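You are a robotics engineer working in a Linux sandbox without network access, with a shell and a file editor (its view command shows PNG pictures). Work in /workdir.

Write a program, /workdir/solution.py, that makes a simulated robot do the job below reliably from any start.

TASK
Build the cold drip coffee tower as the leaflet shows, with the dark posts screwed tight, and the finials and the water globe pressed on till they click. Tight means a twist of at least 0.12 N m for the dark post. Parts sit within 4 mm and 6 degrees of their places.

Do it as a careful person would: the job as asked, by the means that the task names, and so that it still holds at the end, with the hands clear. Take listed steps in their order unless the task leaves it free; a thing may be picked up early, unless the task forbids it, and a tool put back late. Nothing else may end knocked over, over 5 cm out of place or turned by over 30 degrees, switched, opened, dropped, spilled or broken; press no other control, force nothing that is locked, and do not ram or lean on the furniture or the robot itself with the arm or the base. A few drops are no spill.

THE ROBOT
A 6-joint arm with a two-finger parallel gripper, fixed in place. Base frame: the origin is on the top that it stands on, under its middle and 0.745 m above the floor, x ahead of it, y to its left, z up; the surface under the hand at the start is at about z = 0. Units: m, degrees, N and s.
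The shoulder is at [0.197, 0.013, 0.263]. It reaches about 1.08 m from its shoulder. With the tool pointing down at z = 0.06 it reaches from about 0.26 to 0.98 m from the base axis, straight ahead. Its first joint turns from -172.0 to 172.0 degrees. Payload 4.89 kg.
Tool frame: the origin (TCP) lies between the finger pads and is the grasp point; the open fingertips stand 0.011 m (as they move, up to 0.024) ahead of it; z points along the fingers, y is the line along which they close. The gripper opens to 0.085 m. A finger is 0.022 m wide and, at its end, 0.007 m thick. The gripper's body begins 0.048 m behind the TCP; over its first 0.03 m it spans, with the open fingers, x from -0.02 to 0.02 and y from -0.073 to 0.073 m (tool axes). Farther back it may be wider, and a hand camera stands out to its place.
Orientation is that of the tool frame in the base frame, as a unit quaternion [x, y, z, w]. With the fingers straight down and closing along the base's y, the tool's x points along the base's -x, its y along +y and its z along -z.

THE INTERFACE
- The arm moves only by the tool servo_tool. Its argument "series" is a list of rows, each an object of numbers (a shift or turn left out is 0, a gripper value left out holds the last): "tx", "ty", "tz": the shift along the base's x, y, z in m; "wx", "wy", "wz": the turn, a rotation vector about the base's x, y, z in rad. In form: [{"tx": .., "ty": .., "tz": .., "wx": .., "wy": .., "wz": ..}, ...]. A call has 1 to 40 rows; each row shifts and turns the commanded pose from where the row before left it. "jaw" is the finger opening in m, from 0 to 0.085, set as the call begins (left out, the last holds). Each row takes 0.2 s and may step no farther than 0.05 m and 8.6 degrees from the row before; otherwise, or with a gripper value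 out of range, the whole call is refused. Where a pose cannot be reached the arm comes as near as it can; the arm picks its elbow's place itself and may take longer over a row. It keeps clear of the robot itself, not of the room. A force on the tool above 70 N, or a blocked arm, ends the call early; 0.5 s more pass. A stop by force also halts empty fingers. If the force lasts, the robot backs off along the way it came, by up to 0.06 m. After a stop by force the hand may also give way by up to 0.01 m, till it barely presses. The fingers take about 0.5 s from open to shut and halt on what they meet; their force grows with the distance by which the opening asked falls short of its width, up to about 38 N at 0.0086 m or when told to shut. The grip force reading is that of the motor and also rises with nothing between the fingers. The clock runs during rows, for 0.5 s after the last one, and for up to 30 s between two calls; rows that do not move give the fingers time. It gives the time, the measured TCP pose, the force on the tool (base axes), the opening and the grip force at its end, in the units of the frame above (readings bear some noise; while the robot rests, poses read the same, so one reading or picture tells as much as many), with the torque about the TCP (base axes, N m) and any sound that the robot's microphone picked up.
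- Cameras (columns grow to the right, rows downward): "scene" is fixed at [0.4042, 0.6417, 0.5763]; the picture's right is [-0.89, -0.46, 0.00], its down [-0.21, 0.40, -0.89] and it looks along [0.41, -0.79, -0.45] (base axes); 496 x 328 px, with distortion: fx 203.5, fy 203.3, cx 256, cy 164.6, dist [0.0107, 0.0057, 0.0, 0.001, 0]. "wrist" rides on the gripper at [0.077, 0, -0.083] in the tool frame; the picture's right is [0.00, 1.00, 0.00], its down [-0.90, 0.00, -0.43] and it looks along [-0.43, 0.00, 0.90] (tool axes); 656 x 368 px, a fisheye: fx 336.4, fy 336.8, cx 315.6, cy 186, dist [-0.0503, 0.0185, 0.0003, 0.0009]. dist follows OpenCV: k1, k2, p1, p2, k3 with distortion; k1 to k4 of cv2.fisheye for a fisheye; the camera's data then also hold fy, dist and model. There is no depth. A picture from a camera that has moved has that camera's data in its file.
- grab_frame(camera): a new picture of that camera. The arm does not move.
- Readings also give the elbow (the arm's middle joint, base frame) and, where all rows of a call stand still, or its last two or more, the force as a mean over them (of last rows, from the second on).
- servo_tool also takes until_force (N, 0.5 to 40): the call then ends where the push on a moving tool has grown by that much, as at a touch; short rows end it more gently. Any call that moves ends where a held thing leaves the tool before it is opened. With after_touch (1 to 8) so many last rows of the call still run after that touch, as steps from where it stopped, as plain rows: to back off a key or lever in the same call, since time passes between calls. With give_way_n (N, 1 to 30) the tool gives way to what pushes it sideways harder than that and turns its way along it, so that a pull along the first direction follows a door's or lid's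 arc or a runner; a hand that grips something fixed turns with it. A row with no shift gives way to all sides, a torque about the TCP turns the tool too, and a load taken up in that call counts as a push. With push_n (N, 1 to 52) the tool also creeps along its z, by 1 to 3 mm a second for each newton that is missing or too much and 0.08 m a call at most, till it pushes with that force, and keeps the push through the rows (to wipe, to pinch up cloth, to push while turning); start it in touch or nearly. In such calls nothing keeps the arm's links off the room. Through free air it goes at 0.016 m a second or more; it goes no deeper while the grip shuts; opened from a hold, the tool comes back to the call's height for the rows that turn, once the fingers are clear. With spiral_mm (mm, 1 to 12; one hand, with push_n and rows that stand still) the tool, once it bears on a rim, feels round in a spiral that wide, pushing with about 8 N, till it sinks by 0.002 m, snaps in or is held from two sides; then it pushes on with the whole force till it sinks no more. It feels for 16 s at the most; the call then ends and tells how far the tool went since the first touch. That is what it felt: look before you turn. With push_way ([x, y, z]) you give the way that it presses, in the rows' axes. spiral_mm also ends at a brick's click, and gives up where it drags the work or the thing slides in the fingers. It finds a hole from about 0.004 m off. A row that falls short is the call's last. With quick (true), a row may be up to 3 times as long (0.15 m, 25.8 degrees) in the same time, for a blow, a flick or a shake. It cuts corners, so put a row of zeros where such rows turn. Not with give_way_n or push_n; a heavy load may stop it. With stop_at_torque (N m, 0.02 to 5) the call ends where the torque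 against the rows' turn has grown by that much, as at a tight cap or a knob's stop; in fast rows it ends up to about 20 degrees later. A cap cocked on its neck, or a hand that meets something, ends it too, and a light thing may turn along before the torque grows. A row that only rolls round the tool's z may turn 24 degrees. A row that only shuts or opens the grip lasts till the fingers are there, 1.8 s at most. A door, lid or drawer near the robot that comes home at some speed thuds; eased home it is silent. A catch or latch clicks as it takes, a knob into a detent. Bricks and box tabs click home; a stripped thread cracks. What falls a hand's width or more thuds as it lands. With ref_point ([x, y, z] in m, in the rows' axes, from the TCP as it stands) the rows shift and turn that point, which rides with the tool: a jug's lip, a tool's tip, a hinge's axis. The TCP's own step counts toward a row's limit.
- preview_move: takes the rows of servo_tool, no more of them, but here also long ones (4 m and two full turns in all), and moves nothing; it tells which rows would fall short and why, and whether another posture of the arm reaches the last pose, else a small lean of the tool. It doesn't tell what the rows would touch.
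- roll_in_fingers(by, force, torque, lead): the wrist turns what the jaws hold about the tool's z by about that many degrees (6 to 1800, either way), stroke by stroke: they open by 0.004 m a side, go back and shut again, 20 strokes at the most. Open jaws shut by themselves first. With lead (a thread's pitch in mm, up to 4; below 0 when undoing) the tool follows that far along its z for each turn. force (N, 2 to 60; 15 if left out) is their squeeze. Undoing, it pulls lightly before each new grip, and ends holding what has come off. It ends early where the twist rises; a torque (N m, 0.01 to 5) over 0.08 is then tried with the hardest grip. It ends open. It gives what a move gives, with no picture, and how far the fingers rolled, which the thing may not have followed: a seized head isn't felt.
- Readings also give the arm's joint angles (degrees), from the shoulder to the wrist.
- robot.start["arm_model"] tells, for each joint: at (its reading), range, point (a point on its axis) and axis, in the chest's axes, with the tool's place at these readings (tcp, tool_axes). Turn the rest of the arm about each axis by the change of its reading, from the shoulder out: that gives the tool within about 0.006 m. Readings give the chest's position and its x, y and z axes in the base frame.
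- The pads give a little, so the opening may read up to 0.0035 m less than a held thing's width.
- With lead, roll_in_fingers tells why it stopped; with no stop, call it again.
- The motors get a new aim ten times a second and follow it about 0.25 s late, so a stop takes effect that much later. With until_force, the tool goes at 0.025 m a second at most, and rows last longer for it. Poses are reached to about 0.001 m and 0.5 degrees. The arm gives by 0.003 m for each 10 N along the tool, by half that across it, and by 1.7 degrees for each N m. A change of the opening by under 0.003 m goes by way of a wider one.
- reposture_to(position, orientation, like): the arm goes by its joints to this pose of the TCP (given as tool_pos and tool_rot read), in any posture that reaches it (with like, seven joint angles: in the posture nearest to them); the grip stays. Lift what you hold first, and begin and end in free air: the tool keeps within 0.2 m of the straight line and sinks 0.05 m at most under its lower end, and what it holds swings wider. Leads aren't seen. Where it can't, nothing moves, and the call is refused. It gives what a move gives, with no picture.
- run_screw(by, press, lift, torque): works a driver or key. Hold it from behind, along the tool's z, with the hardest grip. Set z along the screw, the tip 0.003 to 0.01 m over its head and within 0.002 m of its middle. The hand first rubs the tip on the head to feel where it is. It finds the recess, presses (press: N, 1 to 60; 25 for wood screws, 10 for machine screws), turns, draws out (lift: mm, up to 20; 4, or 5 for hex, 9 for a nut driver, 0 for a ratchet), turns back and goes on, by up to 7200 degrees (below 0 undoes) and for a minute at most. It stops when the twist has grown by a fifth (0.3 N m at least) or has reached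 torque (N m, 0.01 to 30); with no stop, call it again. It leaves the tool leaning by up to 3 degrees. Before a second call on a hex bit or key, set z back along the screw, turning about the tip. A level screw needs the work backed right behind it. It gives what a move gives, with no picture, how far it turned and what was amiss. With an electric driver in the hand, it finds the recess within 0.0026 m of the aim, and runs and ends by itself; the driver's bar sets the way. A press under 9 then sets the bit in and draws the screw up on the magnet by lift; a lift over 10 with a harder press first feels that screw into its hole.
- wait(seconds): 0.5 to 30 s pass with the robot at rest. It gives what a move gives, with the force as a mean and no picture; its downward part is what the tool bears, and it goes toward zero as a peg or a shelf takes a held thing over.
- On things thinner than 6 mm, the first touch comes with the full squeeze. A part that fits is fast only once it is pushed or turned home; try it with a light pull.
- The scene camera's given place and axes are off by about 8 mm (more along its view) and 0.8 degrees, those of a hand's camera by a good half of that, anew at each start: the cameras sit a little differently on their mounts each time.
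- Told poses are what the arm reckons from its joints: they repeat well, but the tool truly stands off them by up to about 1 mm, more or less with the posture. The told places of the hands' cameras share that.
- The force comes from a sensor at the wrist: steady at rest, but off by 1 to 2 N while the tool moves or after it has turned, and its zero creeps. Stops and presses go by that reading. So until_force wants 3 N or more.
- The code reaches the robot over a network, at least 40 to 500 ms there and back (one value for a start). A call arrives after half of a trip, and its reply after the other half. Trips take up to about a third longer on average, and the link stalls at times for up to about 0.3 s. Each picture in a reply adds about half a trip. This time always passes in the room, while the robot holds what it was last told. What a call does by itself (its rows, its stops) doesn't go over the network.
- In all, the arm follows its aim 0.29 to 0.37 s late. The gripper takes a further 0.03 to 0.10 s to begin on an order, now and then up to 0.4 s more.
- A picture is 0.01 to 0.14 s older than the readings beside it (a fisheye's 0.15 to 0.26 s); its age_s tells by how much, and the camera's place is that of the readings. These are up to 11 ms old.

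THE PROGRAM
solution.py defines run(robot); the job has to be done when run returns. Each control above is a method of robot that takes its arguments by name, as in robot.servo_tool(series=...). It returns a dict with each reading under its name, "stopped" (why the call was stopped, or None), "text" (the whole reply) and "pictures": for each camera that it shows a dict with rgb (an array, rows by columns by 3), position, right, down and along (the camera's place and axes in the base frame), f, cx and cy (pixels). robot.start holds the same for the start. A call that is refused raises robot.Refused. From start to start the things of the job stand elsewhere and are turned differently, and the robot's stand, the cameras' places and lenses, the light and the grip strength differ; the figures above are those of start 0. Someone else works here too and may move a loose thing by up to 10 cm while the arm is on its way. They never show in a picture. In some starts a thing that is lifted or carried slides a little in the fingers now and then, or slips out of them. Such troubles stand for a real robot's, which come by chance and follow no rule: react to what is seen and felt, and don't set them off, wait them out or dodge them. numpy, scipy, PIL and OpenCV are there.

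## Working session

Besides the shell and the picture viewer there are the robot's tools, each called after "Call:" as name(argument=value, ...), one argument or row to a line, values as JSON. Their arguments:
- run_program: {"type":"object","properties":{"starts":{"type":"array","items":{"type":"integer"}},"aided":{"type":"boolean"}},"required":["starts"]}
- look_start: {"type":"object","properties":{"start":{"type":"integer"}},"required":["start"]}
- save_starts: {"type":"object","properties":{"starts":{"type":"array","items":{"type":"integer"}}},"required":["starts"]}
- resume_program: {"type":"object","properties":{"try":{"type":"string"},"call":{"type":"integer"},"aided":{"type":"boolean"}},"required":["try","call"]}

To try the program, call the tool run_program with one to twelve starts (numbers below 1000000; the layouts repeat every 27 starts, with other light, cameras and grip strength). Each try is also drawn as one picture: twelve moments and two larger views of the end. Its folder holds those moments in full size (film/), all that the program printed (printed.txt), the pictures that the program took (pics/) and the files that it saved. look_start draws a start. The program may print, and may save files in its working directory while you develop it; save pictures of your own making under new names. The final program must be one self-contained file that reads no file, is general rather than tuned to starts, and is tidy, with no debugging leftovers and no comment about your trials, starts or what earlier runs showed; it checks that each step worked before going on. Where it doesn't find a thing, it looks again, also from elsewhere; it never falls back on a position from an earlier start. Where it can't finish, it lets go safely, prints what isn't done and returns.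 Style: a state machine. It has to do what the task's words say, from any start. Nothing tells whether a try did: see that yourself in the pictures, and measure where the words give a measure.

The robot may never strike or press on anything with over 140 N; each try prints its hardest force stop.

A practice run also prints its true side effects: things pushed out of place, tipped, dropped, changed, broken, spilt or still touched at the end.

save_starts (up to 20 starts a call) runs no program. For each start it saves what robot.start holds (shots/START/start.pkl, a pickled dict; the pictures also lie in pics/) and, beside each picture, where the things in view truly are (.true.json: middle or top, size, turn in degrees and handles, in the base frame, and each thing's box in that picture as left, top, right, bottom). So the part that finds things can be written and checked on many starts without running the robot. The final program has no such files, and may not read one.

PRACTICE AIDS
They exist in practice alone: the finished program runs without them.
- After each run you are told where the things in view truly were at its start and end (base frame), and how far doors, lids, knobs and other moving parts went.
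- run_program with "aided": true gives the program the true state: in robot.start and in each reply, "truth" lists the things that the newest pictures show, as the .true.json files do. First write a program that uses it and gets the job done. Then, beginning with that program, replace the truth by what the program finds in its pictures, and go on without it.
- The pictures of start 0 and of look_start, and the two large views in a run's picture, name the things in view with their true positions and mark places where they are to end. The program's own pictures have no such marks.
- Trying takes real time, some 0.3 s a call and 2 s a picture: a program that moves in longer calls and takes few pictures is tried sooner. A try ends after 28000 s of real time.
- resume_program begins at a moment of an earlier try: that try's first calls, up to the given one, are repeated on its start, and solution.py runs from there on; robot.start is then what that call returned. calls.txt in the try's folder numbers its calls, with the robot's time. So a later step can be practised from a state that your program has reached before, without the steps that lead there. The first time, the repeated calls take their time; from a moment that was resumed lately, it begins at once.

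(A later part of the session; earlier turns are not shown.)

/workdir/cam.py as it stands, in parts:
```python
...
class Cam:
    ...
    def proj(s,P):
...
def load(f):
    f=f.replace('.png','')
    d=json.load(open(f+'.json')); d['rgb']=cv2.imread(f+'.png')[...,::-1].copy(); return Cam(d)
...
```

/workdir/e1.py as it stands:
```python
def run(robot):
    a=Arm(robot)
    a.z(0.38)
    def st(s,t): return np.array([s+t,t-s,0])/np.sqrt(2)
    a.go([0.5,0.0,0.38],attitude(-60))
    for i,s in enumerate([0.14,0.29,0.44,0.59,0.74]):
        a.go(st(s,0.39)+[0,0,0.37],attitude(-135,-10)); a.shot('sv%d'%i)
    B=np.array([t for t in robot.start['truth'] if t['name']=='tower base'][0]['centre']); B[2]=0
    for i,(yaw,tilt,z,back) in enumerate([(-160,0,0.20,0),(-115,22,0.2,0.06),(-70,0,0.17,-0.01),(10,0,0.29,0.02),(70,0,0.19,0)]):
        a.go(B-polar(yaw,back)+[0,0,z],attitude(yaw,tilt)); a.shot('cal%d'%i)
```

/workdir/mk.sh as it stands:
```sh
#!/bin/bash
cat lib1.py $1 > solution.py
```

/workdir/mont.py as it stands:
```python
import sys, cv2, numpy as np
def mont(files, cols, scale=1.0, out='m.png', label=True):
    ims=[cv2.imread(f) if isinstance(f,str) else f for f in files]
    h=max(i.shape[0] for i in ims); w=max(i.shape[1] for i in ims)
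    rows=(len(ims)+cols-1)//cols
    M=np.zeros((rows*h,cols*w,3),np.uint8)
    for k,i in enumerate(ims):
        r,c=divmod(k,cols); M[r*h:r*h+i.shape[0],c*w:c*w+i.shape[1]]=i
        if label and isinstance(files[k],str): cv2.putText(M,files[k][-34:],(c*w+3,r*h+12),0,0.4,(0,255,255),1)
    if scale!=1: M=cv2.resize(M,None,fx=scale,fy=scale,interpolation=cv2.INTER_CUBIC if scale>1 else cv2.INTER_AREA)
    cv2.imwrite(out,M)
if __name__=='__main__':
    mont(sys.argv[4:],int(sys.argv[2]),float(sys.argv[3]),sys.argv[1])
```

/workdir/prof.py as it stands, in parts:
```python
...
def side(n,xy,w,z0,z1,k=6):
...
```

View /workdir/pics/m1.png

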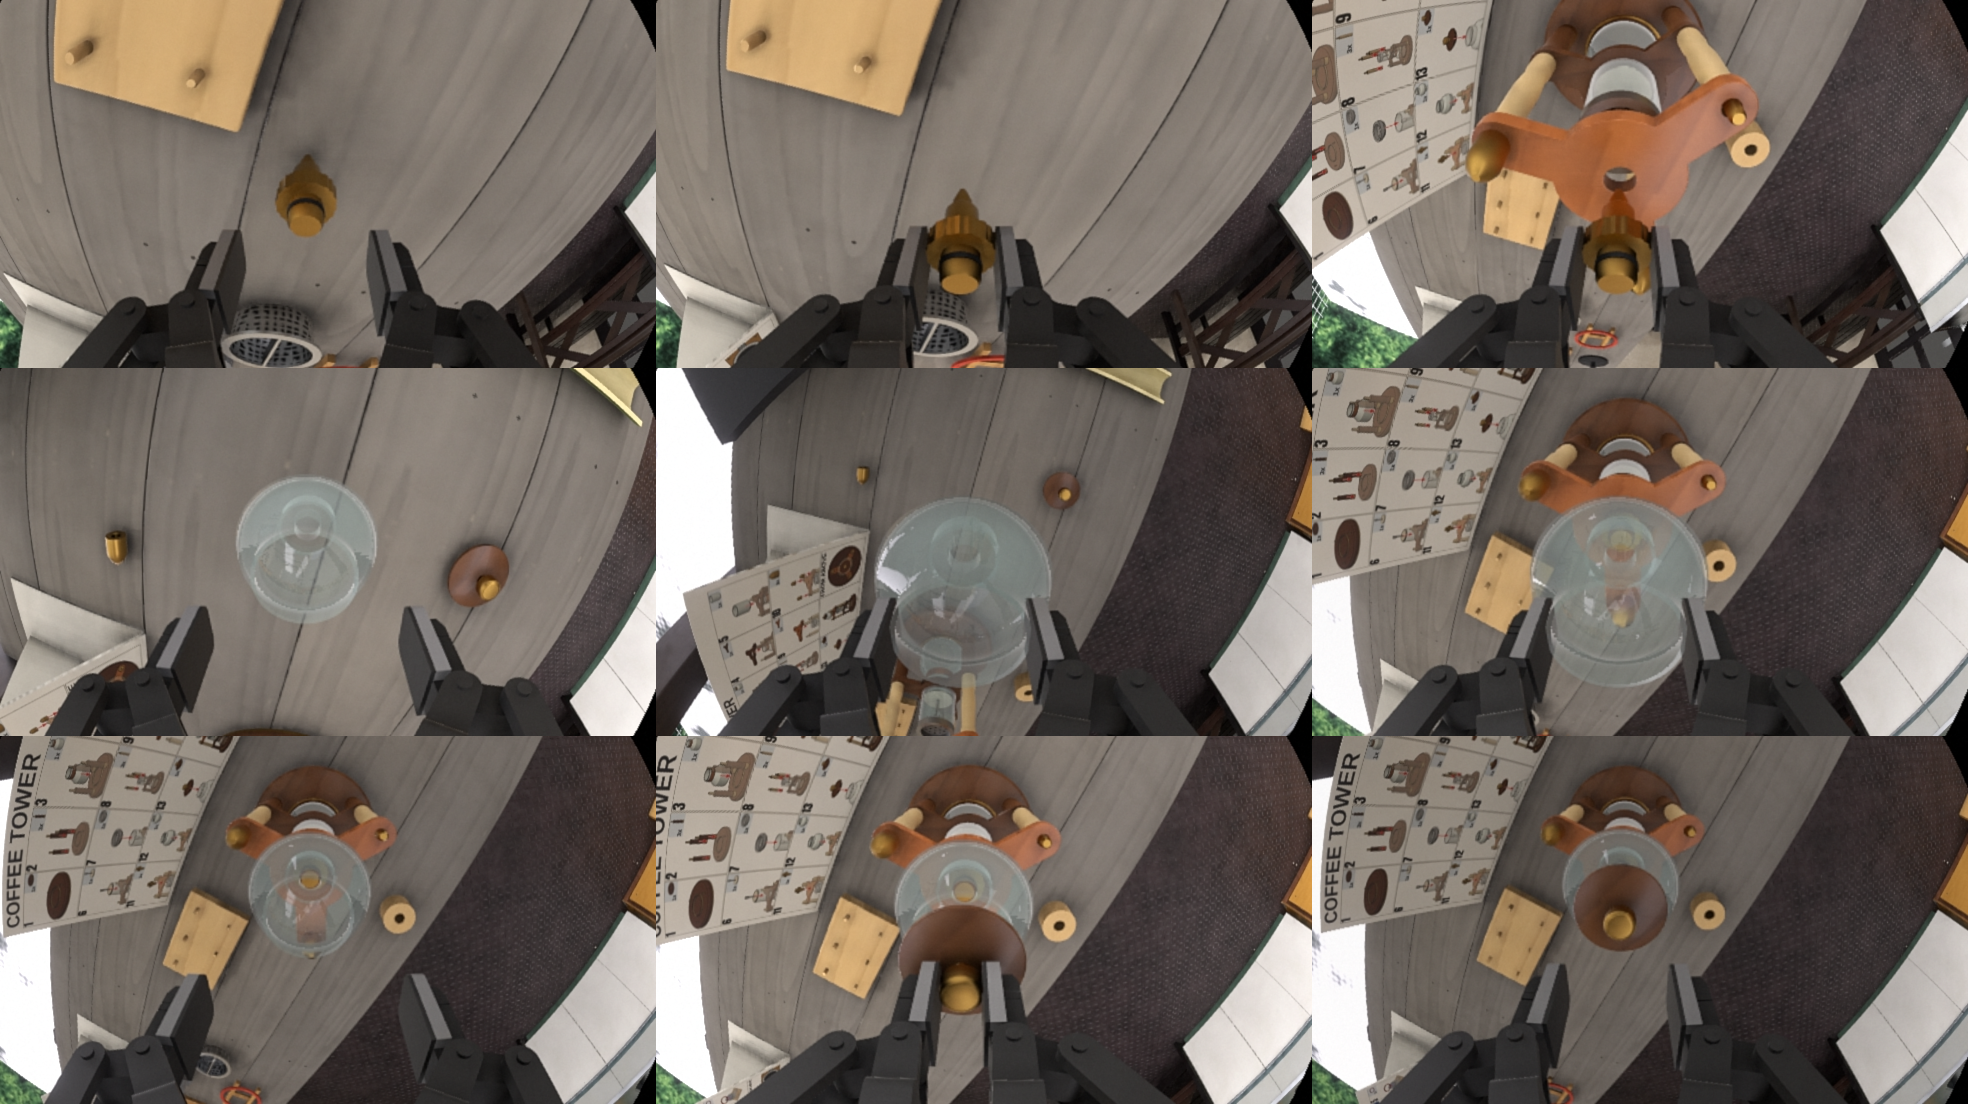

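```bash
cd /workdir
./mk.sh e1.py; python - <<'EOF'
import pickle,numpy as np
from scipy.spatial.transform import Rotation as Rot
for s in [0,1,2,3,4,5,27,28,54]:
    d=pickle.load(open(f'shots/{s}/start.pkl','rb')); p=d['pictures']['wrist']; R=Rot.from_quat(d['tool_rot']).as_matrix()
    print(s,d['tool_pos'],d['tool_rot'],np.round(R.T@(np.array(p['position'])-d['tool_pos']),4),np.round(R.T@p['along'],3),np.round(R.T@p['right'],3),p['f'],p['cx'],p['cy'],p['rgb'].shape)
print(d.keys()); print(p.keys())
EOF
```

```text
0 [0.2292, -0.3684, 0.2718] [0.0, 1.0, 0.0, 0.0] [ 0.0774  0.     -0.0824] [-0.432  0.     0.902] [0.001 1.    0.   ] 336.4 315.6 186.0 (368, 656, 3)
1 [0.4339, -0.1444, 0.2864] [0.0, 1.0, -0.001, 0.001] [ 0.0771 -0.0002 -0.0827] [-0.428  0.002  0.904] [-0.     1.    -0.002] 336.4 315.6 186.0 (368, 656, 3)
2 [0.2943, -0.3719, 0.3452] [0.0, 1.0, 0.001, 0.0] [ 0.0771  0.0005 -0.0823] [-0.429 -0.002  0.903] [-0.     1.     0.002] 336.4 315.6 186.0 (368, 656, 3)
3 [0.4614, -0.1022, 0.2624] [-0.002, 1.0, 0.0, -0.001] [ 0.0765  0.0006 -0.0821] [-0.429 -0.002  0.903] [-0.     1.     0.002] 336.4 315.6 186.0 (368, 656, 3)
4 [0.3117, -0.3572, 0.2839] [0.0, 1.0, 0.0, 0.0] [ 0.0772 -0.0007 -0.0825] [-0.431 -0.     0.902] [-0.  1.  0.] 336.4 315.6 186.0 (368, 656, 3)
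5 [0.2736, -0.3878, 0.2708] [0.0, 1.0, 0.0, 0.002] [ 0.0765  0.0002 -0.0823] [-0.43   0.002  0.903] [ 0.001  1.    -0.002] 336.4 315.6 186.0 (368, 656, 3)
27 [0.5245, 0.1898, 0.3014] [-0.001, 1.0, 0.0, -0.001] [ 0.078   0.0003 -0.0817] [-0.431 -0.     0.902] [-0.001  1.    -0.   ] 336.4 315.6 186.0 (368, 656, 3)
28 [0.6318, 0.0703, 0.3261] [0.0, 1.0, 0.0, 0.0] [ 0.0763  0.     -0.0825] [-0.43  -0.001  0.903] [-0.002  1.     0.   ] 336.4 315.6 186.0 (368, 656, 3)
54 [0.4025, -0.3467, 0.3051] [-0.003, 1.0, 0.0, 0.0] [ 0.077   0.0004 -0.0822] [-0.429  0.     0.903] [0.001 1.    0.   ] 336.4 315.6 186.0 (368, 656, 3)
dict_keys(['stopped', 'text', 'time', 'tool_pos', 'tool_rot', 'force', 'wrist_torque', 'width', 'finger_force', 'joint angles', 'elbow', 'chest position', 'chest axes', 'pictures', 'arm_model'])
dict_keys(['position', 'right', 'down', 'along', 'f', 'cx', 'cy', 'fy', 'dist', 'model', 'age_s', 'rgb'])
```

Call:
run_program(
  starts=[0,2,3,4,5,6,8,9,10,12,13,14],
  aided=true,
)

```text
start 0: the program ran to its end; ended at 37 s after 32 calls; force stops 0; side effects: none; picture: runs/017_start0/film.png
truly, at the start (base frame, m): tower base middle [0.637, -0.17, 0.018], turned 131.0 degrees; pale post middle [0.784, -0.477, 0.082], turned 132.0 degrees; pale post middle [0.744, -0.433, 0.082], turned 132.0 degrees; pale post middle [0.704, -0.388, 0.082], turned 132.0 degrees; coffee carafe middle [0.469, -0.109, 0.041], turned 132.0 degrees; wide ring plate middle [0.853, -0.229, 0.005], turned -147.0 degrees; grounds glass middle [0.482, 0.256, 0.035], turned 124.0 degrees; ceramic filter middle [0.606, 0.015, 0.025], turned -88.0 degrees; drip dish middle [0.505, 0.025, 0.009], turned 139.0 degrees; valve plate middle [1.033, -0.357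, 0.005], turned 57.0 degrees; drip valve middle [0.9, -0.423, 0.026], turned -46.0 degrees; globe lid middle [0.481, 0.133, 0.016], turned 115.0 degrees; dark post middle [0.829, -0.437, 0.079], turned 132.0 degrees; brass finial middle [0.61, 0.096, 0.013], turned 144.0 degrees; dark post middle [0.788, -0.393, 0.079], turned 132.0 degrees; brass finial middle [0.704, 0.063, 0.013], turned -138.0 degrees
truly, at the end (base frame, m): tower base middle [0.637, -0.17, 0.018], turned 131.0 degrees; pale post middle [0.784, -0.477, 0.082], turned 132.0 degrees; pale post middle [0.744, -0.433, 0.082], turned 132.0 degrees; pale post middle [0.704, -0.388, 0.082], turned 132.0 degrees; coffee carafe middle [0.469, -0.109, 0.041], turned 132.0 degrees; wide ring plate middle [0.853, -0.229, 0.005], turned -147.0 degrees; grounds glass middle [0.482, 0.256, 0.035], turned 124.0 degrees; ceramic filter middle [0.606, 0.015, 0.025], turned -88.0 degrees; drip dish middle [0.505, 0.025, 0.009], turned 139.0 degrees; valve plate middle [1.033, -0.357, 0.005], turned 57.0 degrees; drip valve middle [0.9, -0.423, 0.026], turned -46.0 degrees; globe lid middle [0.481, 0.133, 0.016], turned 115.0 degrees; dark post middle [0.829, -0.437, 0.079], turned 132.0 degrees; brass finial middle [0.61, 0.096, 0.013], turned 144.0 degrees; dark post middle [0.788, -0.393, 0.079], turned 132.0 degrees; brass finial middle [0.704, 0.063, 0.013], turned -138.0 degrees

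start 2: the program ran to its end; ended at 44 s after 32 calls; force stops 0; side effects: none; picture: runs/017_start2/film.png
truly, at the start (base frame, m): tower base middle [0.684, -0.196, 0.018], turned -47.0 degrees; pale post middle [0.8, -0.503, 0.082], turned 130.0 degrees; pale post middle [0.761, -0.457, 0.082], turned 130.0 degrees; pale post middle [0.722, -0.411, 0.082], turned 130.0 degrees; coffee carafe middle [0.498, -0.137, 0.041], turned 137.0 degrees; wide ring plate middle [0.909, -0.161, 0.005], turned -39.0 degrees; grounds glass middle [0.602, -0.061, 0.035], turned 149.0 degrees; ceramic filter middle [0.441, 0.246, 0.025], turned 25.0 degrees; drip dish middle [0.491, -0.01, 0.009], turned -120.0 degrees; valve plate middle [0.985, -0.365, 0.005], turned 178.0 degrees; drip valve middle [0.689, 0.001, 0.026], turned -5.0 degrees; globe lid middle [0.41, 0.125, 0.016], turned -167.0 degrees; dark post middle [0.846, -0.464, 0.079], turned 130.0 degrees; brass finial middle [0.765, -0.01, 0.013], turned 15.0 degrees; dark post middle [0.807, -0.418, 0.079], turned 130.0 degrees; brass finial middle [0.569, 0.063, 0.013], turned 106.0 degrees
truly, at the end (base frame, m): tower base middle [0.684, -0.196, 0.018], turned -47.0 degrees; pale post middle [0.8, -0.503, 0.082], turned 130.0 degrees; pale post middle [0.761, -0.457, 0.082], turned 130.0 degrees; pale post middle [0.722, -0.411, 0.082], turned 130.0 degrees; coffee carafe middle [0.498, -0.137, 0.041], turned 137.0 degrees; wide ring plate middle [0.909, -0.161, 0.005], turned -39.0 degrees; grounds glass middle [0.602, -0.061, 0.035], turned 149.0 degrees; ceramic filter middle [0.441, 0.246, 0.025], turned 25.0 degrees; drip dish middle [0.491, -0.01, 0.009], turned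 -120.0 degrees; valve plate middle [0.985, -0.365, 0.005], turned 178.0 degrees; drip valve middle [0.689, 0.001, 0.026], turned -5.0 degrees; globe lid middle [0.41, 0.125, 0.016], turned -167.0 degrees; dark post middle [0.846, -0.464, 0.079], turned 130.0 degrees; brass finial middle [0.765, -0.01, 0.013], turned 15.0 degrees; dark post middle [0.807, -0.418, 0.079], turned 130.0 degrees; brass finial middle [0.569, 0.063, 0.013], turned 106.0 degrees

start 3: the program ran to its end; ended at 43 s after 32 calls; force stops 0; side effects: none; picture: runs/017_start3/film.png
truly, at the start (base frame, m): tower base middle [0.687, -0.204, 0.018], turned 139.0 degrees; pale post middle [0.819, -0.508, 0.082], turned 124.0 degrees; pale post middle [0.786, -0.458, 0.082], turned 124.0 degrees; pale post middle [0.752, -0.409, 0.082], turned 124.0 degrees; coffee carafe middle [0.477, -0.092, 0.041], turned -50.0 degrees; wide ring plate middle [0.914, -0.175, 0.005], turned -45.0 degrees; grounds glass middle [0.72, 0.011, 0.035], turned -122.0 degrees; ceramic filter middle [0.619, -0.023, 0.025], turned 137.0 degrees; drip dish middle [0.492, 0.197, 0.009], turned -2.0 degrees; valve plate middle [0.996, -0.345, 0.005], turned 105.0 degrees; drip valve middle [0.621, 0.062, 0.026], turned -53.0 degrees; globe lid middle [0.419, 0.09, 0.016], turned 143.0 degrees; dark post middle [0.869, -0.475, 0.079], turned 124.0 degrees; brass finial middle [0.778, -0.022, 0.013], turned -170.0 degrees; dark post middle [0.835, -0.425, 0.079], turned 124.0 degrees; brass finial middle [0.576, -0.056, 0.013], turned 23.0 degrees
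truly, at the end (base frame, m): tower base middle [0.687, -0.204, 0.018], turned 139.0 degrees; pale post middle [0.819, -0.508, 0.082], turned 124.0 degrees; pale post middle [0.786, -0.458, 0.082], turned 124.0 degrees; pale post middle [0.752, -0.409, 0.082], turned 124.0 degrees; coffee carafe middle [0.477, -0.092, 0.041], turned -50.0 degrees; wide ring plate middle [0.914, -0.175, 0.005], turned -45.0 degrees; grounds glass middle [0.72, 0.011, 0.035], turned -122.0 degrees; ceramic filter middle [0.619, -0.023, 0.025], turned 137.0 degrees; drip dish middle [0.492, 0.197, 0.009], turned -2.0 degrees; valve plate middle [0.996, -0.345, 0.005], turned 105.0 degrees; drip valve middle [0.621, 0.062, 0.026], turned -53.0 degrees; globe lid middle [0.419, 0.09, 0.016], turned 143.0 degrees; dark post middle [0.869, -0.475, 0.079], turned 124.0 degrees; brass finial middle [0.778, -0.022, 0.013], turned -170.0 degrees; dark post middle [0.835, -0.425, 0.079], turned 124.0 degrees; brass finial middle [0.576, -0.056, 0.013], turned 23.0 degrees

start 4: the program ran to its end; ended at 37 s after 32 calls; force stops 0; side effects: none; picture: runs/017_start4/film.png
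truly, at the start (base frame, m): tower base middle [0.64, -0.196, 0.018], turned 120.0 degrees; pale post middle [0.801, -0.418, 0.082], turned 132.0 degrees; pale post middle [0.761, -0.374, 0.082], turned 132.0 degrees; pale post middle [0.721, -0.329, 0.082], turned 132.0 degrees; coffee carafe middle [0.479, -0.116, 0.041], turned 134.0 degrees; wide ring plate middle [0.917, -0.236, 0.005], turned -42.0 degrees; grounds glass middle [0.322, 0.101, 0.035], turned -104.0 degrees; ceramic filter middle [0.444, 0.175, 0.025], turned 22.0 degrees; drip dish middle [0.556, -0.044, 0.009], turned -79.0 degrees; valve plate middle [0.999, -0.387, 0.005], turned -144.0 degrees; drip valve middle [0.745, -0.031, 0.026], turned -161.0 degrees; globe lid middle [0.494, 0.077, 0.016], turned -104.0 degrees; dark post middle [0.846, -0.378, 0.079], turned 132.0 degrees; brass finial middle [0.605, 0.07, 0.013], turned 167.0 degrees; dark post middle [0.806, -0.333, 0.079], turned 132.0 degrees; brass finial middle [0.62, 0.028, 0.013], turned 177.0 degrees
truly, at the end (base frame, m): tower base middle [0.64, -0.196, 0.018], turned 120.0 degrees; pale post middle [0.801, -0.418, 0.082], turned 132.0 degrees; pale post middle [0.761, -0.374, 0.082], turned 132.0 degrees; pale post middle [0.721, -0.329, 0.082], turned 132.0 degrees; coffee carafe middle [0.479, -0.116, 0.041], turned 134.0 degrees; wide ring plate middle [0.917, -0.236, 0.005], turned -42.0 degrees; grounds glass middle [0.322, 0.101, 0.035], turned -104.0 degrees; ceramic filter middle [0.444, 0.175, 0.025], turned 22.0 degrees; drip dish middle [0.556, -0.044, 0.009], turned -79.0 degrees; valve plate middle [0.999, -0.387, 0.005], turned -144.0 degrees; drip valve middle [0.745, -0.031, 0.026], turned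 -161.0 degrees; globe lid middle [0.494, 0.077, 0.016], turned -104.0 degrees; dark post middle [0.846, -0.378, 0.079], turned 132.0 degrees; brass finial middle [0.605, 0.07, 0.013], turned 167.0 degrees; dark post middle [0.806, -0.333, 0.079], turned 132.0 degrees; brass finial middle [0.62, 0.028, 0.013], turned 177.0 degrees

start 5: the program ran to its end; ended at 40 s after 32 calls; force stops 0; side effects: none; picture: runs/017_start5/film.png
truly, at the start (base frame, m): tower base middle [0.654, -0.187, 0.018], turned 131.0 degrees; pale post middle [0.836, -0.484, 0.082], turned 127.0 degrees; pale post middle [0.799, -0.436, 0.082], turned 127.0 degrees; pale post middle [0.763, -0.388, 0.082], turned 127.0 degrees; coffee carafe middle [0.517, -0.059, 0.041], turned 116.0 degrees; wide ring plate middle [0.865, -0.232, 0.005], turned -44.0 degrees; grounds glass middle [0.503, 0.105, 0.035], turned 131.0 degrees; ceramic filter middle [0.727, -0.056, 0.025], turned -59.0 degrees; drip dish middle [0.594, 0.144, 0.009], turned 53.0 degrees; valve plate middle [0.973, -0.361, 0.005], turned 132.0 degrees; drip valve middle [0.988, -0.21, 0.026], turned 86.0 degrees; globe lid middle [0.597, 0.023, 0.016], turned -4.0 degrees; dark post middle [0.883, -0.447, 0.079], turned 127.0 degrees; brass finial middle [0.318, 0.117, 0.013], turned -57.0 degrees; dark post middle [0.847, -0.4, 0.079], turned 127.0 degrees; brass finial middle [0.488, 0.17, 0.013], turned 141.0 degrees
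truly, at the end (base frame, m): tower base middle [0.654, -0.187, 0.018], turned 131.0 degrees; pale post middle [0.836, -0.484, 0.082], turned 127.0 degrees; pale post middle [0.799, -0.436, 0.082], turned 127.0 degrees; pale post middle [0.763, -0.388, 0.082], turned 127.0 degrees; coffee carafe middle [0.517, -0.059, 0.041], turned 116.0 degrees; wide ring plate middle [0.865, -0.232, 0.005], turned -44.0 degrees; grounds glass middle [0.503, 0.105, 0.035], turned 131.0 degrees; ceramic filter middle [0.727, -0.056, 0.025], turned -59.0 degrees; drip dish middle [0.594, 0.144, 0.009], turned 53.0 degrees; valve plate middle [0.973, -0.361, 0.005], turned 132.0 degrees; drip valve middle [0.988, -0.21, 0.026], turned 86.0 degrees; globe lid middle [0.597, 0.023, 0.016], turned -4.0 degrees; dark post middle [0.883, -0.447, 0.079], turned 127.0 degrees; brass finial middle [0.318, 0.117, 0.013], turned -57.0 degrees; dark post middle [0.847, -0.4, 0.079], turned 127.0 degrees; brass finial middle [0.488, 0.17, 0.013], turned 141.0 degrees

start 6: the program ran to its end; ended at 35 s after 32 calls; force stops 0; side effects: none; picture: runs/017_start6/film.png
truly, at the start (base frame, m): tower base middle [0.596, -0.201, 0.018], turned 48.0 degrees; pale post middle [0.75, -0.445, 0.082], turned 135.0 degrees; pale post middle [0.707, -0.403, 0.082], turned 135.0 degrees; pale post middle [0.665, -0.36, 0.082], turned 135.0 degrees; coffee carafe middle [0.409, -0.066, 0.041], turned 115.0 degrees; wide ring plate middle [0.853, -0.175, 0.005], turned 29.0 degrees; grounds glass middle [0.653, -0.035, 0.035], turned -47.0 degrees; ceramic filter middle [0.625, 0.068, 0.025], turned 73.0 degrees; drip dish middle [0.502, 0.038, 0.009], turned 165.0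 degrees; valve plate middle [0.952, -0.338, 0.005], turned 59.0 degrees; drip valve middle [0.799, -0.314, 0.026], turned -132.0 degrees; globe lid middle [0.41, 0.212, 0.016], turned 149.0 degrees; dark post middle [0.792, -0.403, 0.079], turned 135.0 degrees; brass finial middle [0.472, 0.111, 0.013], turned 150.0 degrees; dark post middle [0.75, -0.36, 0.079], turned 135.0 degrees; brass finial middle [0.444, 0.139, 0.013], turned -145.0 degrees
truly, at the end (base frame, m): tower base middle [0.596, -0.201, 0.018], turned 48.0 degrees; pale post middle [0.75, -0.445, 0.082], turned 135.0 degrees; pale post middle [0.707, -0.403, 0.082], turned 135.0 degrees; pale post middle [0.665, -0.36, 0.082], turned 135.0 degrees; coffee carafe middle [0.409, -0.066, 0.041], turned 115.0 degrees; wide ring plate middle [0.853, -0.175, 0.005], turned 29.0 degrees; grounds glass middle [0.653, -0.035, 0.035], turned -47.0 degrees; ceramic filter middle [0.625, 0.068, 0.025], turned 73.0 degrees; drip dish middle [0.502, 0.038, 0.009], turned 165.0 degrees; valve plate middle [0.952, -0.338, 0.005], turned 59.0 degrees; drip valve middle [0.799, -0.314, 0.026], turned -132.0 degrees; globe lid middle [0.41, 0.212, 0.016], turned 149.0 degrees; dark post middle [0.792, -0.403, 0.079], turned 135.0 degrees; brass finial middle [0.472, 0.111, 0.013], turned 150.0 degrees; dark post middle [0.75, -0.36, 0.079], turned 135.0 degrees; brass finial middle [0.444, 0.139, 0.013], turned -145.0 degrees

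start 8: the program ran to its end; ended at 45 s after 32 calls; force stops 0; side effects: none; picture: runs/017_start8/film.png
truly, at the start (base frame, m): tower base middle [0.665, -0.164, 0.018], turned -135.0 degrees; pale post middle [0.825, -0.434, 0.082], turned 145.0 degrees; pale post middle [0.776, -0.399, 0.082], turned 145.0 degrees; pale post middle [0.727, -0.365, 0.082], turned 145.0 degrees; coffee carafe middle [0.301, -0.157, 0.041], turned -38.0 degrees; wide ring plate middle [0.874, -0.216, 0.005], turned -53.0 degrees; grounds glass middle [0.455, 0.165, 0.035], turned -160.0 degrees; ceramic filter middle [0.723, -0.038, 0.025], turned -41.0 degrees; drip dish middle [0.573, 0.101, 0.009], turned 161.0 degrees; valve plate middle [1.031, -0.329, 0.005], turned 122.0 degrees; drip valve middle [0.623, -0.309, 0.026], turned 28.0 degrees; globe lid middle [0.525, -0.074, 0.016], turned 149.0 degrees; dark post middle [0.86, -0.385, 0.079], turned 145.0 degrees; brass finial middle [0.777, 0.002, 0.013], turned 160.0 degrees; dark post middle [0.811, -0.35, 0.079], turned 145.0 degrees; brass finial middle [0.443, -0.123, 0.013], turned -20.0 degrees
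truly, at the end (base frame, m): tower base middle [0.665, -0.164, 0.018], turned -135.0 degrees; pale post middle [0.825, -0.434, 0.082], turned 145.0 degrees; pale post middle [0.776, -0.399, 0.082], turned 145.0 degrees; pale post middle [0.727, -0.365, 0.082], turned 145.0 degrees; coffee carafe middle [0.301, -0.157, 0.041], turned -38.0 degrees; wide ring plate middle [0.874, -0.216, 0.005], turned -53.0 degrees; grounds glass middle [0.455, 0.165, 0.035], turned -160.0 degrees; ceramic filter middle [0.723, -0.038, 0.025], turned -41.0 degrees; drip dish middle [0.573, 0.101, 0.009], turned 161.0 degrees; valve plate middle [1.031, -0.329, 0.005], turned 122.0 degrees; drip valve middle [0.623, -0.309, 0.026], turned 28.0 degrees; globe lid middle [0.525, -0.074, 0.016], turned 149.0 degrees; dark post middle [0.86, -0.385, 0.079], turned 145.0 degrees; brass finial middle [0.777, 0.002, 0.013], turned 160.0 degrees; dark post middle [0.811, -0.35, 0.079], turned 145.0 degrees; brass finial middle [0.443, -0.123, 0.013], turned -20.0 degrees

start 9: the program ran to its end; ended at 42 s after 32 calls; force stops 0; side effects: none; picture: runs/017_start9/film.png
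truly, at the start (base frame, m): tower base middle [0.69, -0.171, 0.018], turned 133.0 degrees; pale post middle [0.772, -0.474, 0.082], turned 134.0 degrees; pale post middle [0.73, -0.431, 0.082], turned 134.0 degrees; pale post middle [0.688, -0.388, 0.082], turned 134.0 degrees; coffee carafe middle [0.518, -0.081, 0.041], turned 84.0 degrees; wide ring plate middle [0.882, -0.233, 0.005], turned -40.0 degrees; grounds glass middle [0.448, 0.258, 0.035], turned -176.0 degrees; ceramic filter middle [0.605, 0.037, 0.025], turned -117.0 degrees; drip dish middle [0.572, 0.126, 0.009], turned 62.0 degrees; valve plate middle [1.001, -0.362, 0.005], turned -141.0 degrees; drip valve middle [0.98, -0.187, 0.026], turned -6.0 degrees; globe lid middle [0.479, 0.077, 0.016], turned -57.0 degrees; dark post middle [0.814, -0.432, 0.079], turned 134.0 degrees; brass finial middle [0.641, -0.03, 0.013], turned 179.0 degrees; dark post middle [0.772, -0.389, 0.079], turned 134.0 degrees; brass finial middle [0.465, 0.005, 0.013], turned -172.0 degrees
truly, at the end (base frame, m): tower base middle [0.69, -0.171, 0.018], turned 133.0 degrees; pale post middle [0.772, -0.474, 0.082], turned 134.0 degrees; pale post middle [0.73, -0.431, 0.082], turned 134.0 degrees; pale post middle [0.688, -0.388, 0.082], turned 134.0 degrees; coffee carafe middle [0.518, -0.081, 0.041], turned 84.0 degrees; wide ring plate middle [0.882, -0.233, 0.005], turned -40.0 degrees; grounds glass middle [0.448, 0.258, 0.035], turned -176.0 degrees; ceramic filter middle [0.605, 0.037, 0.025], turned -117.0 degrees; drip dish middle [0.572, 0.126, 0.009], turned 62.0 degrees; valve plate middle [1.001, -0.362, 0.005], turned -141.0 degrees; drip valve middle [0.98, -0.187, 0.026], turned -6.0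 degrees; globe lid middle [0.479, 0.077, 0.016], turned -57.0 degrees; dark post middle [0.814, -0.432, 0.079], turned 134.0 degrees; brass finial middle [0.641, -0.03, 0.013], turned 179.0 degrees; dark post middle [0.772, -0.389, 0.079], turned 134.0 degrees; brass finial middle [0.465, 0.005, 0.013], turned -172.0 degrees

start 10: the program ran to its end; ended at 39 s after 32 calls; force stops 0; side effects: none; picture: runs/017_start10/film.png
truly, at the start (base frame, m): tower base middle [0.609, -0.119, 0.018], turned 136.0 degrees; pale post middle [0.772, -0.467, 0.082], turned 129.0 degrees; pale post middle [0.735, -0.42, 0.082], turned 129.0 degrees; pale post middle [0.697, -0.373, 0.082], turned 129.0 degrees; coffee carafe middle [0.45, -0.036, 0.041], turned 45.0 degrees; wide ring plate middle [0.834, -0.151, 0.005], turned -48.0 degrees; grounds glass middle [0.464, 0.177, 0.035], turned -17.0 degrees; ceramic filter middle [0.615, 0.083, 0.025], turned 68.0 degrees; drip dish middle [0.532, 0.12, 0.009], turned 146.0 degrees; valve plate middle [1.005, -0.3, 0.005], turned -64.0 degrees; drip valve middle [0.705, -0.034, 0.026], turned 138.0 degrees; globe lid middle [0.356, 0.134, 0.016], turned 166.0 degrees; dark post middle [0.819, -0.43, 0.079], turned 129.0 degrees; brass finial middle [0.482, 0.307, 0.013], turned 134.0 degrees; dark post middle [0.781, -0.383, 0.079], turned 129.0 degrees; brass finial middle [0.35, 0.231, 0.013], turned -70.0 degrees
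truly, at the end (base frame, m): tower base middle [0.609, -0.119, 0.018], turned 136.0 degrees; pale post middle [0.772, -0.467, 0.082], turned 129.0 degrees; pale post middle [0.735, -0.42, 0.082], turned 129.0 degrees; pale post middle [0.697, -0.373, 0.082], turned 129.0 degrees; coffee carafe middle [0.45, -0.036, 0.041], turned 45.0 degrees; wide ring plate middle [0.834, -0.151, 0.005], turned -48.0 degrees; grounds glass middle [0.464, 0.177, 0.035], turned -17.0 degrees; ceramic filter middle [0.615, 0.083, 0.025], turned 68.0 degrees; drip dish middle [0.532, 0.12, 0.009], turned 146.0 degrees; valve plate middle [1.005, -0.3, 0.005], turned -64.0 degrees; drip valve middle [0.705, -0.034, 0.026], turned 138.0 degrees; globe lid middle [0.356, 0.134, 0.016], turned 166.0 degrees; dark post middle [0.819, -0.43, 0.079], turned 129.0 degrees; brass finial middle [0.482, 0.307, 0.013], turned 134.0 degrees; dark post middle [0.781, -0.383, 0.079], turned 129.0 degrees; brass finial middle [0.35, 0.231, 0.013], turned -70.0 degrees

start 12: the program ran to its end; ended at 42 s after 32 calls; force stops 0; side effects: none; picture: runs/017_start12/film.png
truly, at the start (base frame, m): tower base middle [0.573, -0.201, 0.018], turned 136.0 degrees; pale post middle [0.675, -0.519, 0.082], turned 132.0 degrees; pale post middle [0.635, -0.474, 0.082], turned 132.0 degrees; pale post middle [0.595, -0.429, 0.082], turned 132.0 degrees; coffee carafe middle [0.399, -0.129, 0.041], turned -145.0 degrees; wide ring plate middle [0.755, -0.332, 0.005], turned -46.0 degrees; grounds glass middle [0.492, -0.042, 0.035], turned 53.0 degrees; ceramic filter middle [0.575, 0.013, 0.025], turned -112.0 degrees; drip dish middle [0.634, -0.052, 0.009], turned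 -144.0 degrees; valve plate middle [0.873, -0.421, 0.005], turned 45.0 degrees; drip valve middle [0.919, -0.307, 0.026], turned -169.0 degrees; globe lid middle [0.487, 0.063, 0.016], turned 56.0 degrees; dark post middle [0.72, -0.479, 0.079], turned 132.0 degrees; brass finial middle [0.452, 0.175, 0.013], turned 43.0 degrees; dark post middle [0.68, -0.434, 0.079], turned 132.0 degrees; brass finial middle [0.308, -0.097, 0.013], turned 99.0 degrees
truly, at the end (base frame, m): tower base middle [0.573, -0.201, 0.018], turned 136.0 degrees; pale post middle [0.675, -0.519, 0.082], turned 132.0 degrees; pale post middle [0.635, -0.474, 0.082], turned 132.0 degrees; pale post middle [0.595, -0.429, 0.082], turned 132.0 degrees; coffee carafe middle [0.399, -0.129, 0.041], turned -145.0 degrees; wide ring plate middle [0.755, -0.332, 0.005], turned -46.0 degrees; grounds glass middle [0.492, -0.042, 0.035], turned 53.0 degrees; ceramic filter middle [0.575, 0.013, 0.025], turned -112.0 degrees; drip dish middle [0.634, -0.052, 0.009], turned -144.0 degrees; valve plate middle [0.873, -0.421, 0.005], turned 45.0 degrees; drip valve middle [0.919, -0.307, 0.026], turned -169.0 degrees; globe lid middle [0.487, 0.063, 0.016], turned 56.0 degrees; dark post middle [0.72, -0.479, 0.079], turned 132.0 degrees; dark post middle [0.68, -0.434, 0.079], turned 132.0 degrees; brass finial middle [0.308, -0.097, 0.013], turned 99.0 degrees; dark post middle [0.64, -0.389, 0.079], turned 132.0 degrees

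start 13: the program ran to its end; ended at 36 s after 32 calls; force stops 0; side effects: none; picture: runs/017_start13/film.png
truly, at the start (base frame, m): tower base middle [0.676, -0.179, 0.018], turned 130.0 degrees; pale post middle [0.808, -0.426, 0.082], turned 130.0 degrees; pale post middle [0.769, -0.38, 0.082], turned 130.0 degrees; pale post middle [0.731, -0.334, 0.082], turned 130.0 degrees; coffee carafe middle [0.617, -0.021, 0.041], turned -41.0 degrees; wide ring plate middle [0.895, -0.234, 0.005], turned -54.0 degrees; grounds glass middle [0.373, -0.082, 0.035], turned 68.0 degrees; ceramic filter middle [0.47, 0.201, 0.025], turned 43.0 degrees; drip dish middle [0.709, 0.014, 0.009], turned 45.0 degrees; valve plate middle [1.019, -0.356, 0.005], turned 26.0 degrees; drip valve middle [0.651, 0.107, 0.026], turned 135.0 degrees; globe lid middle [0.396, 0.032, 0.016], turned -57.0 degrees; dark post middle [0.854, -0.387, 0.079], turned 130.0 degrees; brass finial middle [0.382, 0.123, 0.013], turned 135.0 degrees; dark post middle [0.815, -0.342, 0.079], turned 130.0 degrees; brass finial middle [0.437, 0.079, 0.013], turned 114.0 degrees
truly, at the end (base frame, m): tower base middle [0.676, -0.179, 0.018], turned 130.0 degrees; pale post middle [0.808, -0.426, 0.082], turned 130.0 degrees; pale post middle [0.769, -0.38, 0.082], turned 130.0 degrees; pale post middle [0.731, -0.334, 0.082], turned 130.0 degrees; coffee carafe middle [0.617, -0.021, 0.041], turned -41.0 degrees; wide ring plate middle [0.895, -0.234, 0.005], turned -54.0 degrees; grounds glass middle [0.373, -0.082, 0.035], turned 68.0 degrees; ceramic filter middle [0.47, 0.201, 0.025], turned 43.0 degrees; drip dish middle [0.709, 0.014, 0.009], turned 45.0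 degrees; valve plate middle [1.019, -0.356, 0.005], turned 26.0 degrees; drip valve middle [0.651, 0.107, 0.026], turned 135.0 degrees; globe lid middle [0.396, 0.032, 0.016], turned -57.0 degrees; dark post middle [0.854, -0.387, 0.079], turned 130.0 degrees; brass finial middle [0.382, 0.123, 0.013], turned 135.0 degrees; dark post middle [0.815, -0.342, 0.079], turned 130.0 degrees; brass finial middle [0.437, 0.079, 0.013], turned 114.0 degrees

start 14: the program ran to its end; ended at 36 s after 32 calls; force stops 0; side effects: none; picture: runs/017_start14/film.png
truly, at the start (base frame, m): tower base middle [0.635, -0.18, 0.018], turned 116.0 degrees; pale post middle [0.803, -0.503, 0.082], turned 130.0 degrees; pale post middle [0.765, -0.457, 0.082], turned 130.0 degrees; pale post middle [0.726, -0.411, 0.082], turned 130.0 degrees; coffee carafe middle [0.49, -0.041, 0.041], turned 39.0 degrees; wide ring plate middle [0.893, -0.2, 0.005], turned 56.0 degrees; grounds glass middle [0.396, -0.076, 0.035], turned 60.0 degrees; ceramic filter middle [0.617, 0.113, 0.025], turned 99.0 degrees; drip dish middle [0.559, 0.026, 0.009], turned 72.0 degrees; valve plate middle [1.022, -0.338, 0.005], turned -152.0 degrees; drip valve middle [0.814, -0.298, 0.026], turned 0.0 degrees; globe lid middle [0.453, 0.089, 0.016], turned 32.0 degrees; dark post middle [0.849, -0.464, 0.079], turned 130.0 degrees; brass finial middle [0.72, -0.07, 0.013], turned -50.0 degrees; dark post middle [0.811, -0.418, 0.079], turned 130.0 degrees; brass finial middle [0.319, 0.113, 0.013], turned -8.0 degrees
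truly, at the end (base frame, m): tower base middle [0.635, -0.18, 0.018], turned 116.0 degrees; pale post middle [0.803, -0.503, 0.082], turned 130.0 degrees; pale post middle [0.765, -0.457, 0.082], turned 130.0 degrees; pale post middle [0.726, -0.411, 0.082], turned 130.0 degrees; coffee carafe middle [0.49, -0.041, 0.041], turned 39.0 degrees; wide ring plate middle [0.893, -0.2, 0.005], turned 56.0 degrees; grounds glass middle [0.396, -0.076, 0.035], turned 60.0 degrees; ceramic filter middle [0.617, 0.113, 0.025], turned 99.0 degrees; drip dish middle [0.559, 0.026, 0.009], turned 72.0 degrees; valve plate middle [1.022, -0.338, 0.005], turned -152.0 degrees; drip valve middle [0.814, -0.298, 0.026], turned 0.0 degrees; globe lid middle [0.453, 0.089, 0.016], turned 32.0 degrees; dark post middle [0.849, -0.464, 0.079], turned 130.0 degrees; brass finial middle [0.72, -0.07, 0.013], turned -50.0 degrees; dark post middle [0.811, -0.418, 0.079], turned 130.0 degrees; brass finial middle [0.319, 0.113, 0.013], turned -8.0 degrees
```

```bash
cd /workdir
cat > ortho0.py <<'EOF'
import pickle,glob,numpy as np,cv2
from cam import *
from mont import mont
ims=[]
ds=sorted(glob.glob('runs/012_*')+glob.glob('runs/017_*'),key=lambda d:int(d.split('start')[1]))
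for d in ds:
    L=[]
    for i in range(5):
        c=Cam(pickle.load(open(f'{d}/sv{i}.pkl','rb'))['pic'])
        s,t=np.meshgrid(np.arange(-0.15,1.2,0.0021),np.arange(0.65,-0.02,-0.0021))
        P=np.stack([(s+t)/2**.5,(t-s)/2**.5,0*s],-1); m=c.proj(P).astype(np.float32)
        im=cv2.remap(c.rgb,m[...,0],m[...,1],cv2.INTER_LINEAR).astype(float)
        w=-np.abs(m[...,0]-316)-1000*((m[...,1]>240)&(np.abs(m[...,0]-316)>100))-1000*(m[...,1]>366)-1000*(m[...,1]<1)
        L.append((im,w))
    k=np.argmax([w for _,w in L],0); im=np.take_along_axis(np.array([i for i,_ in L]),k[None,...,None],0)[0].astype(np.uint8)[...,::-1].copy()
    cv2.putText(im,d[5:],(3,14),0,0.5,(0,255,255),1); ims.append(im)
mont(ims,3,1,'pics/m1.png')
EOF
python ortho0.py
```

```text
(no output)
```

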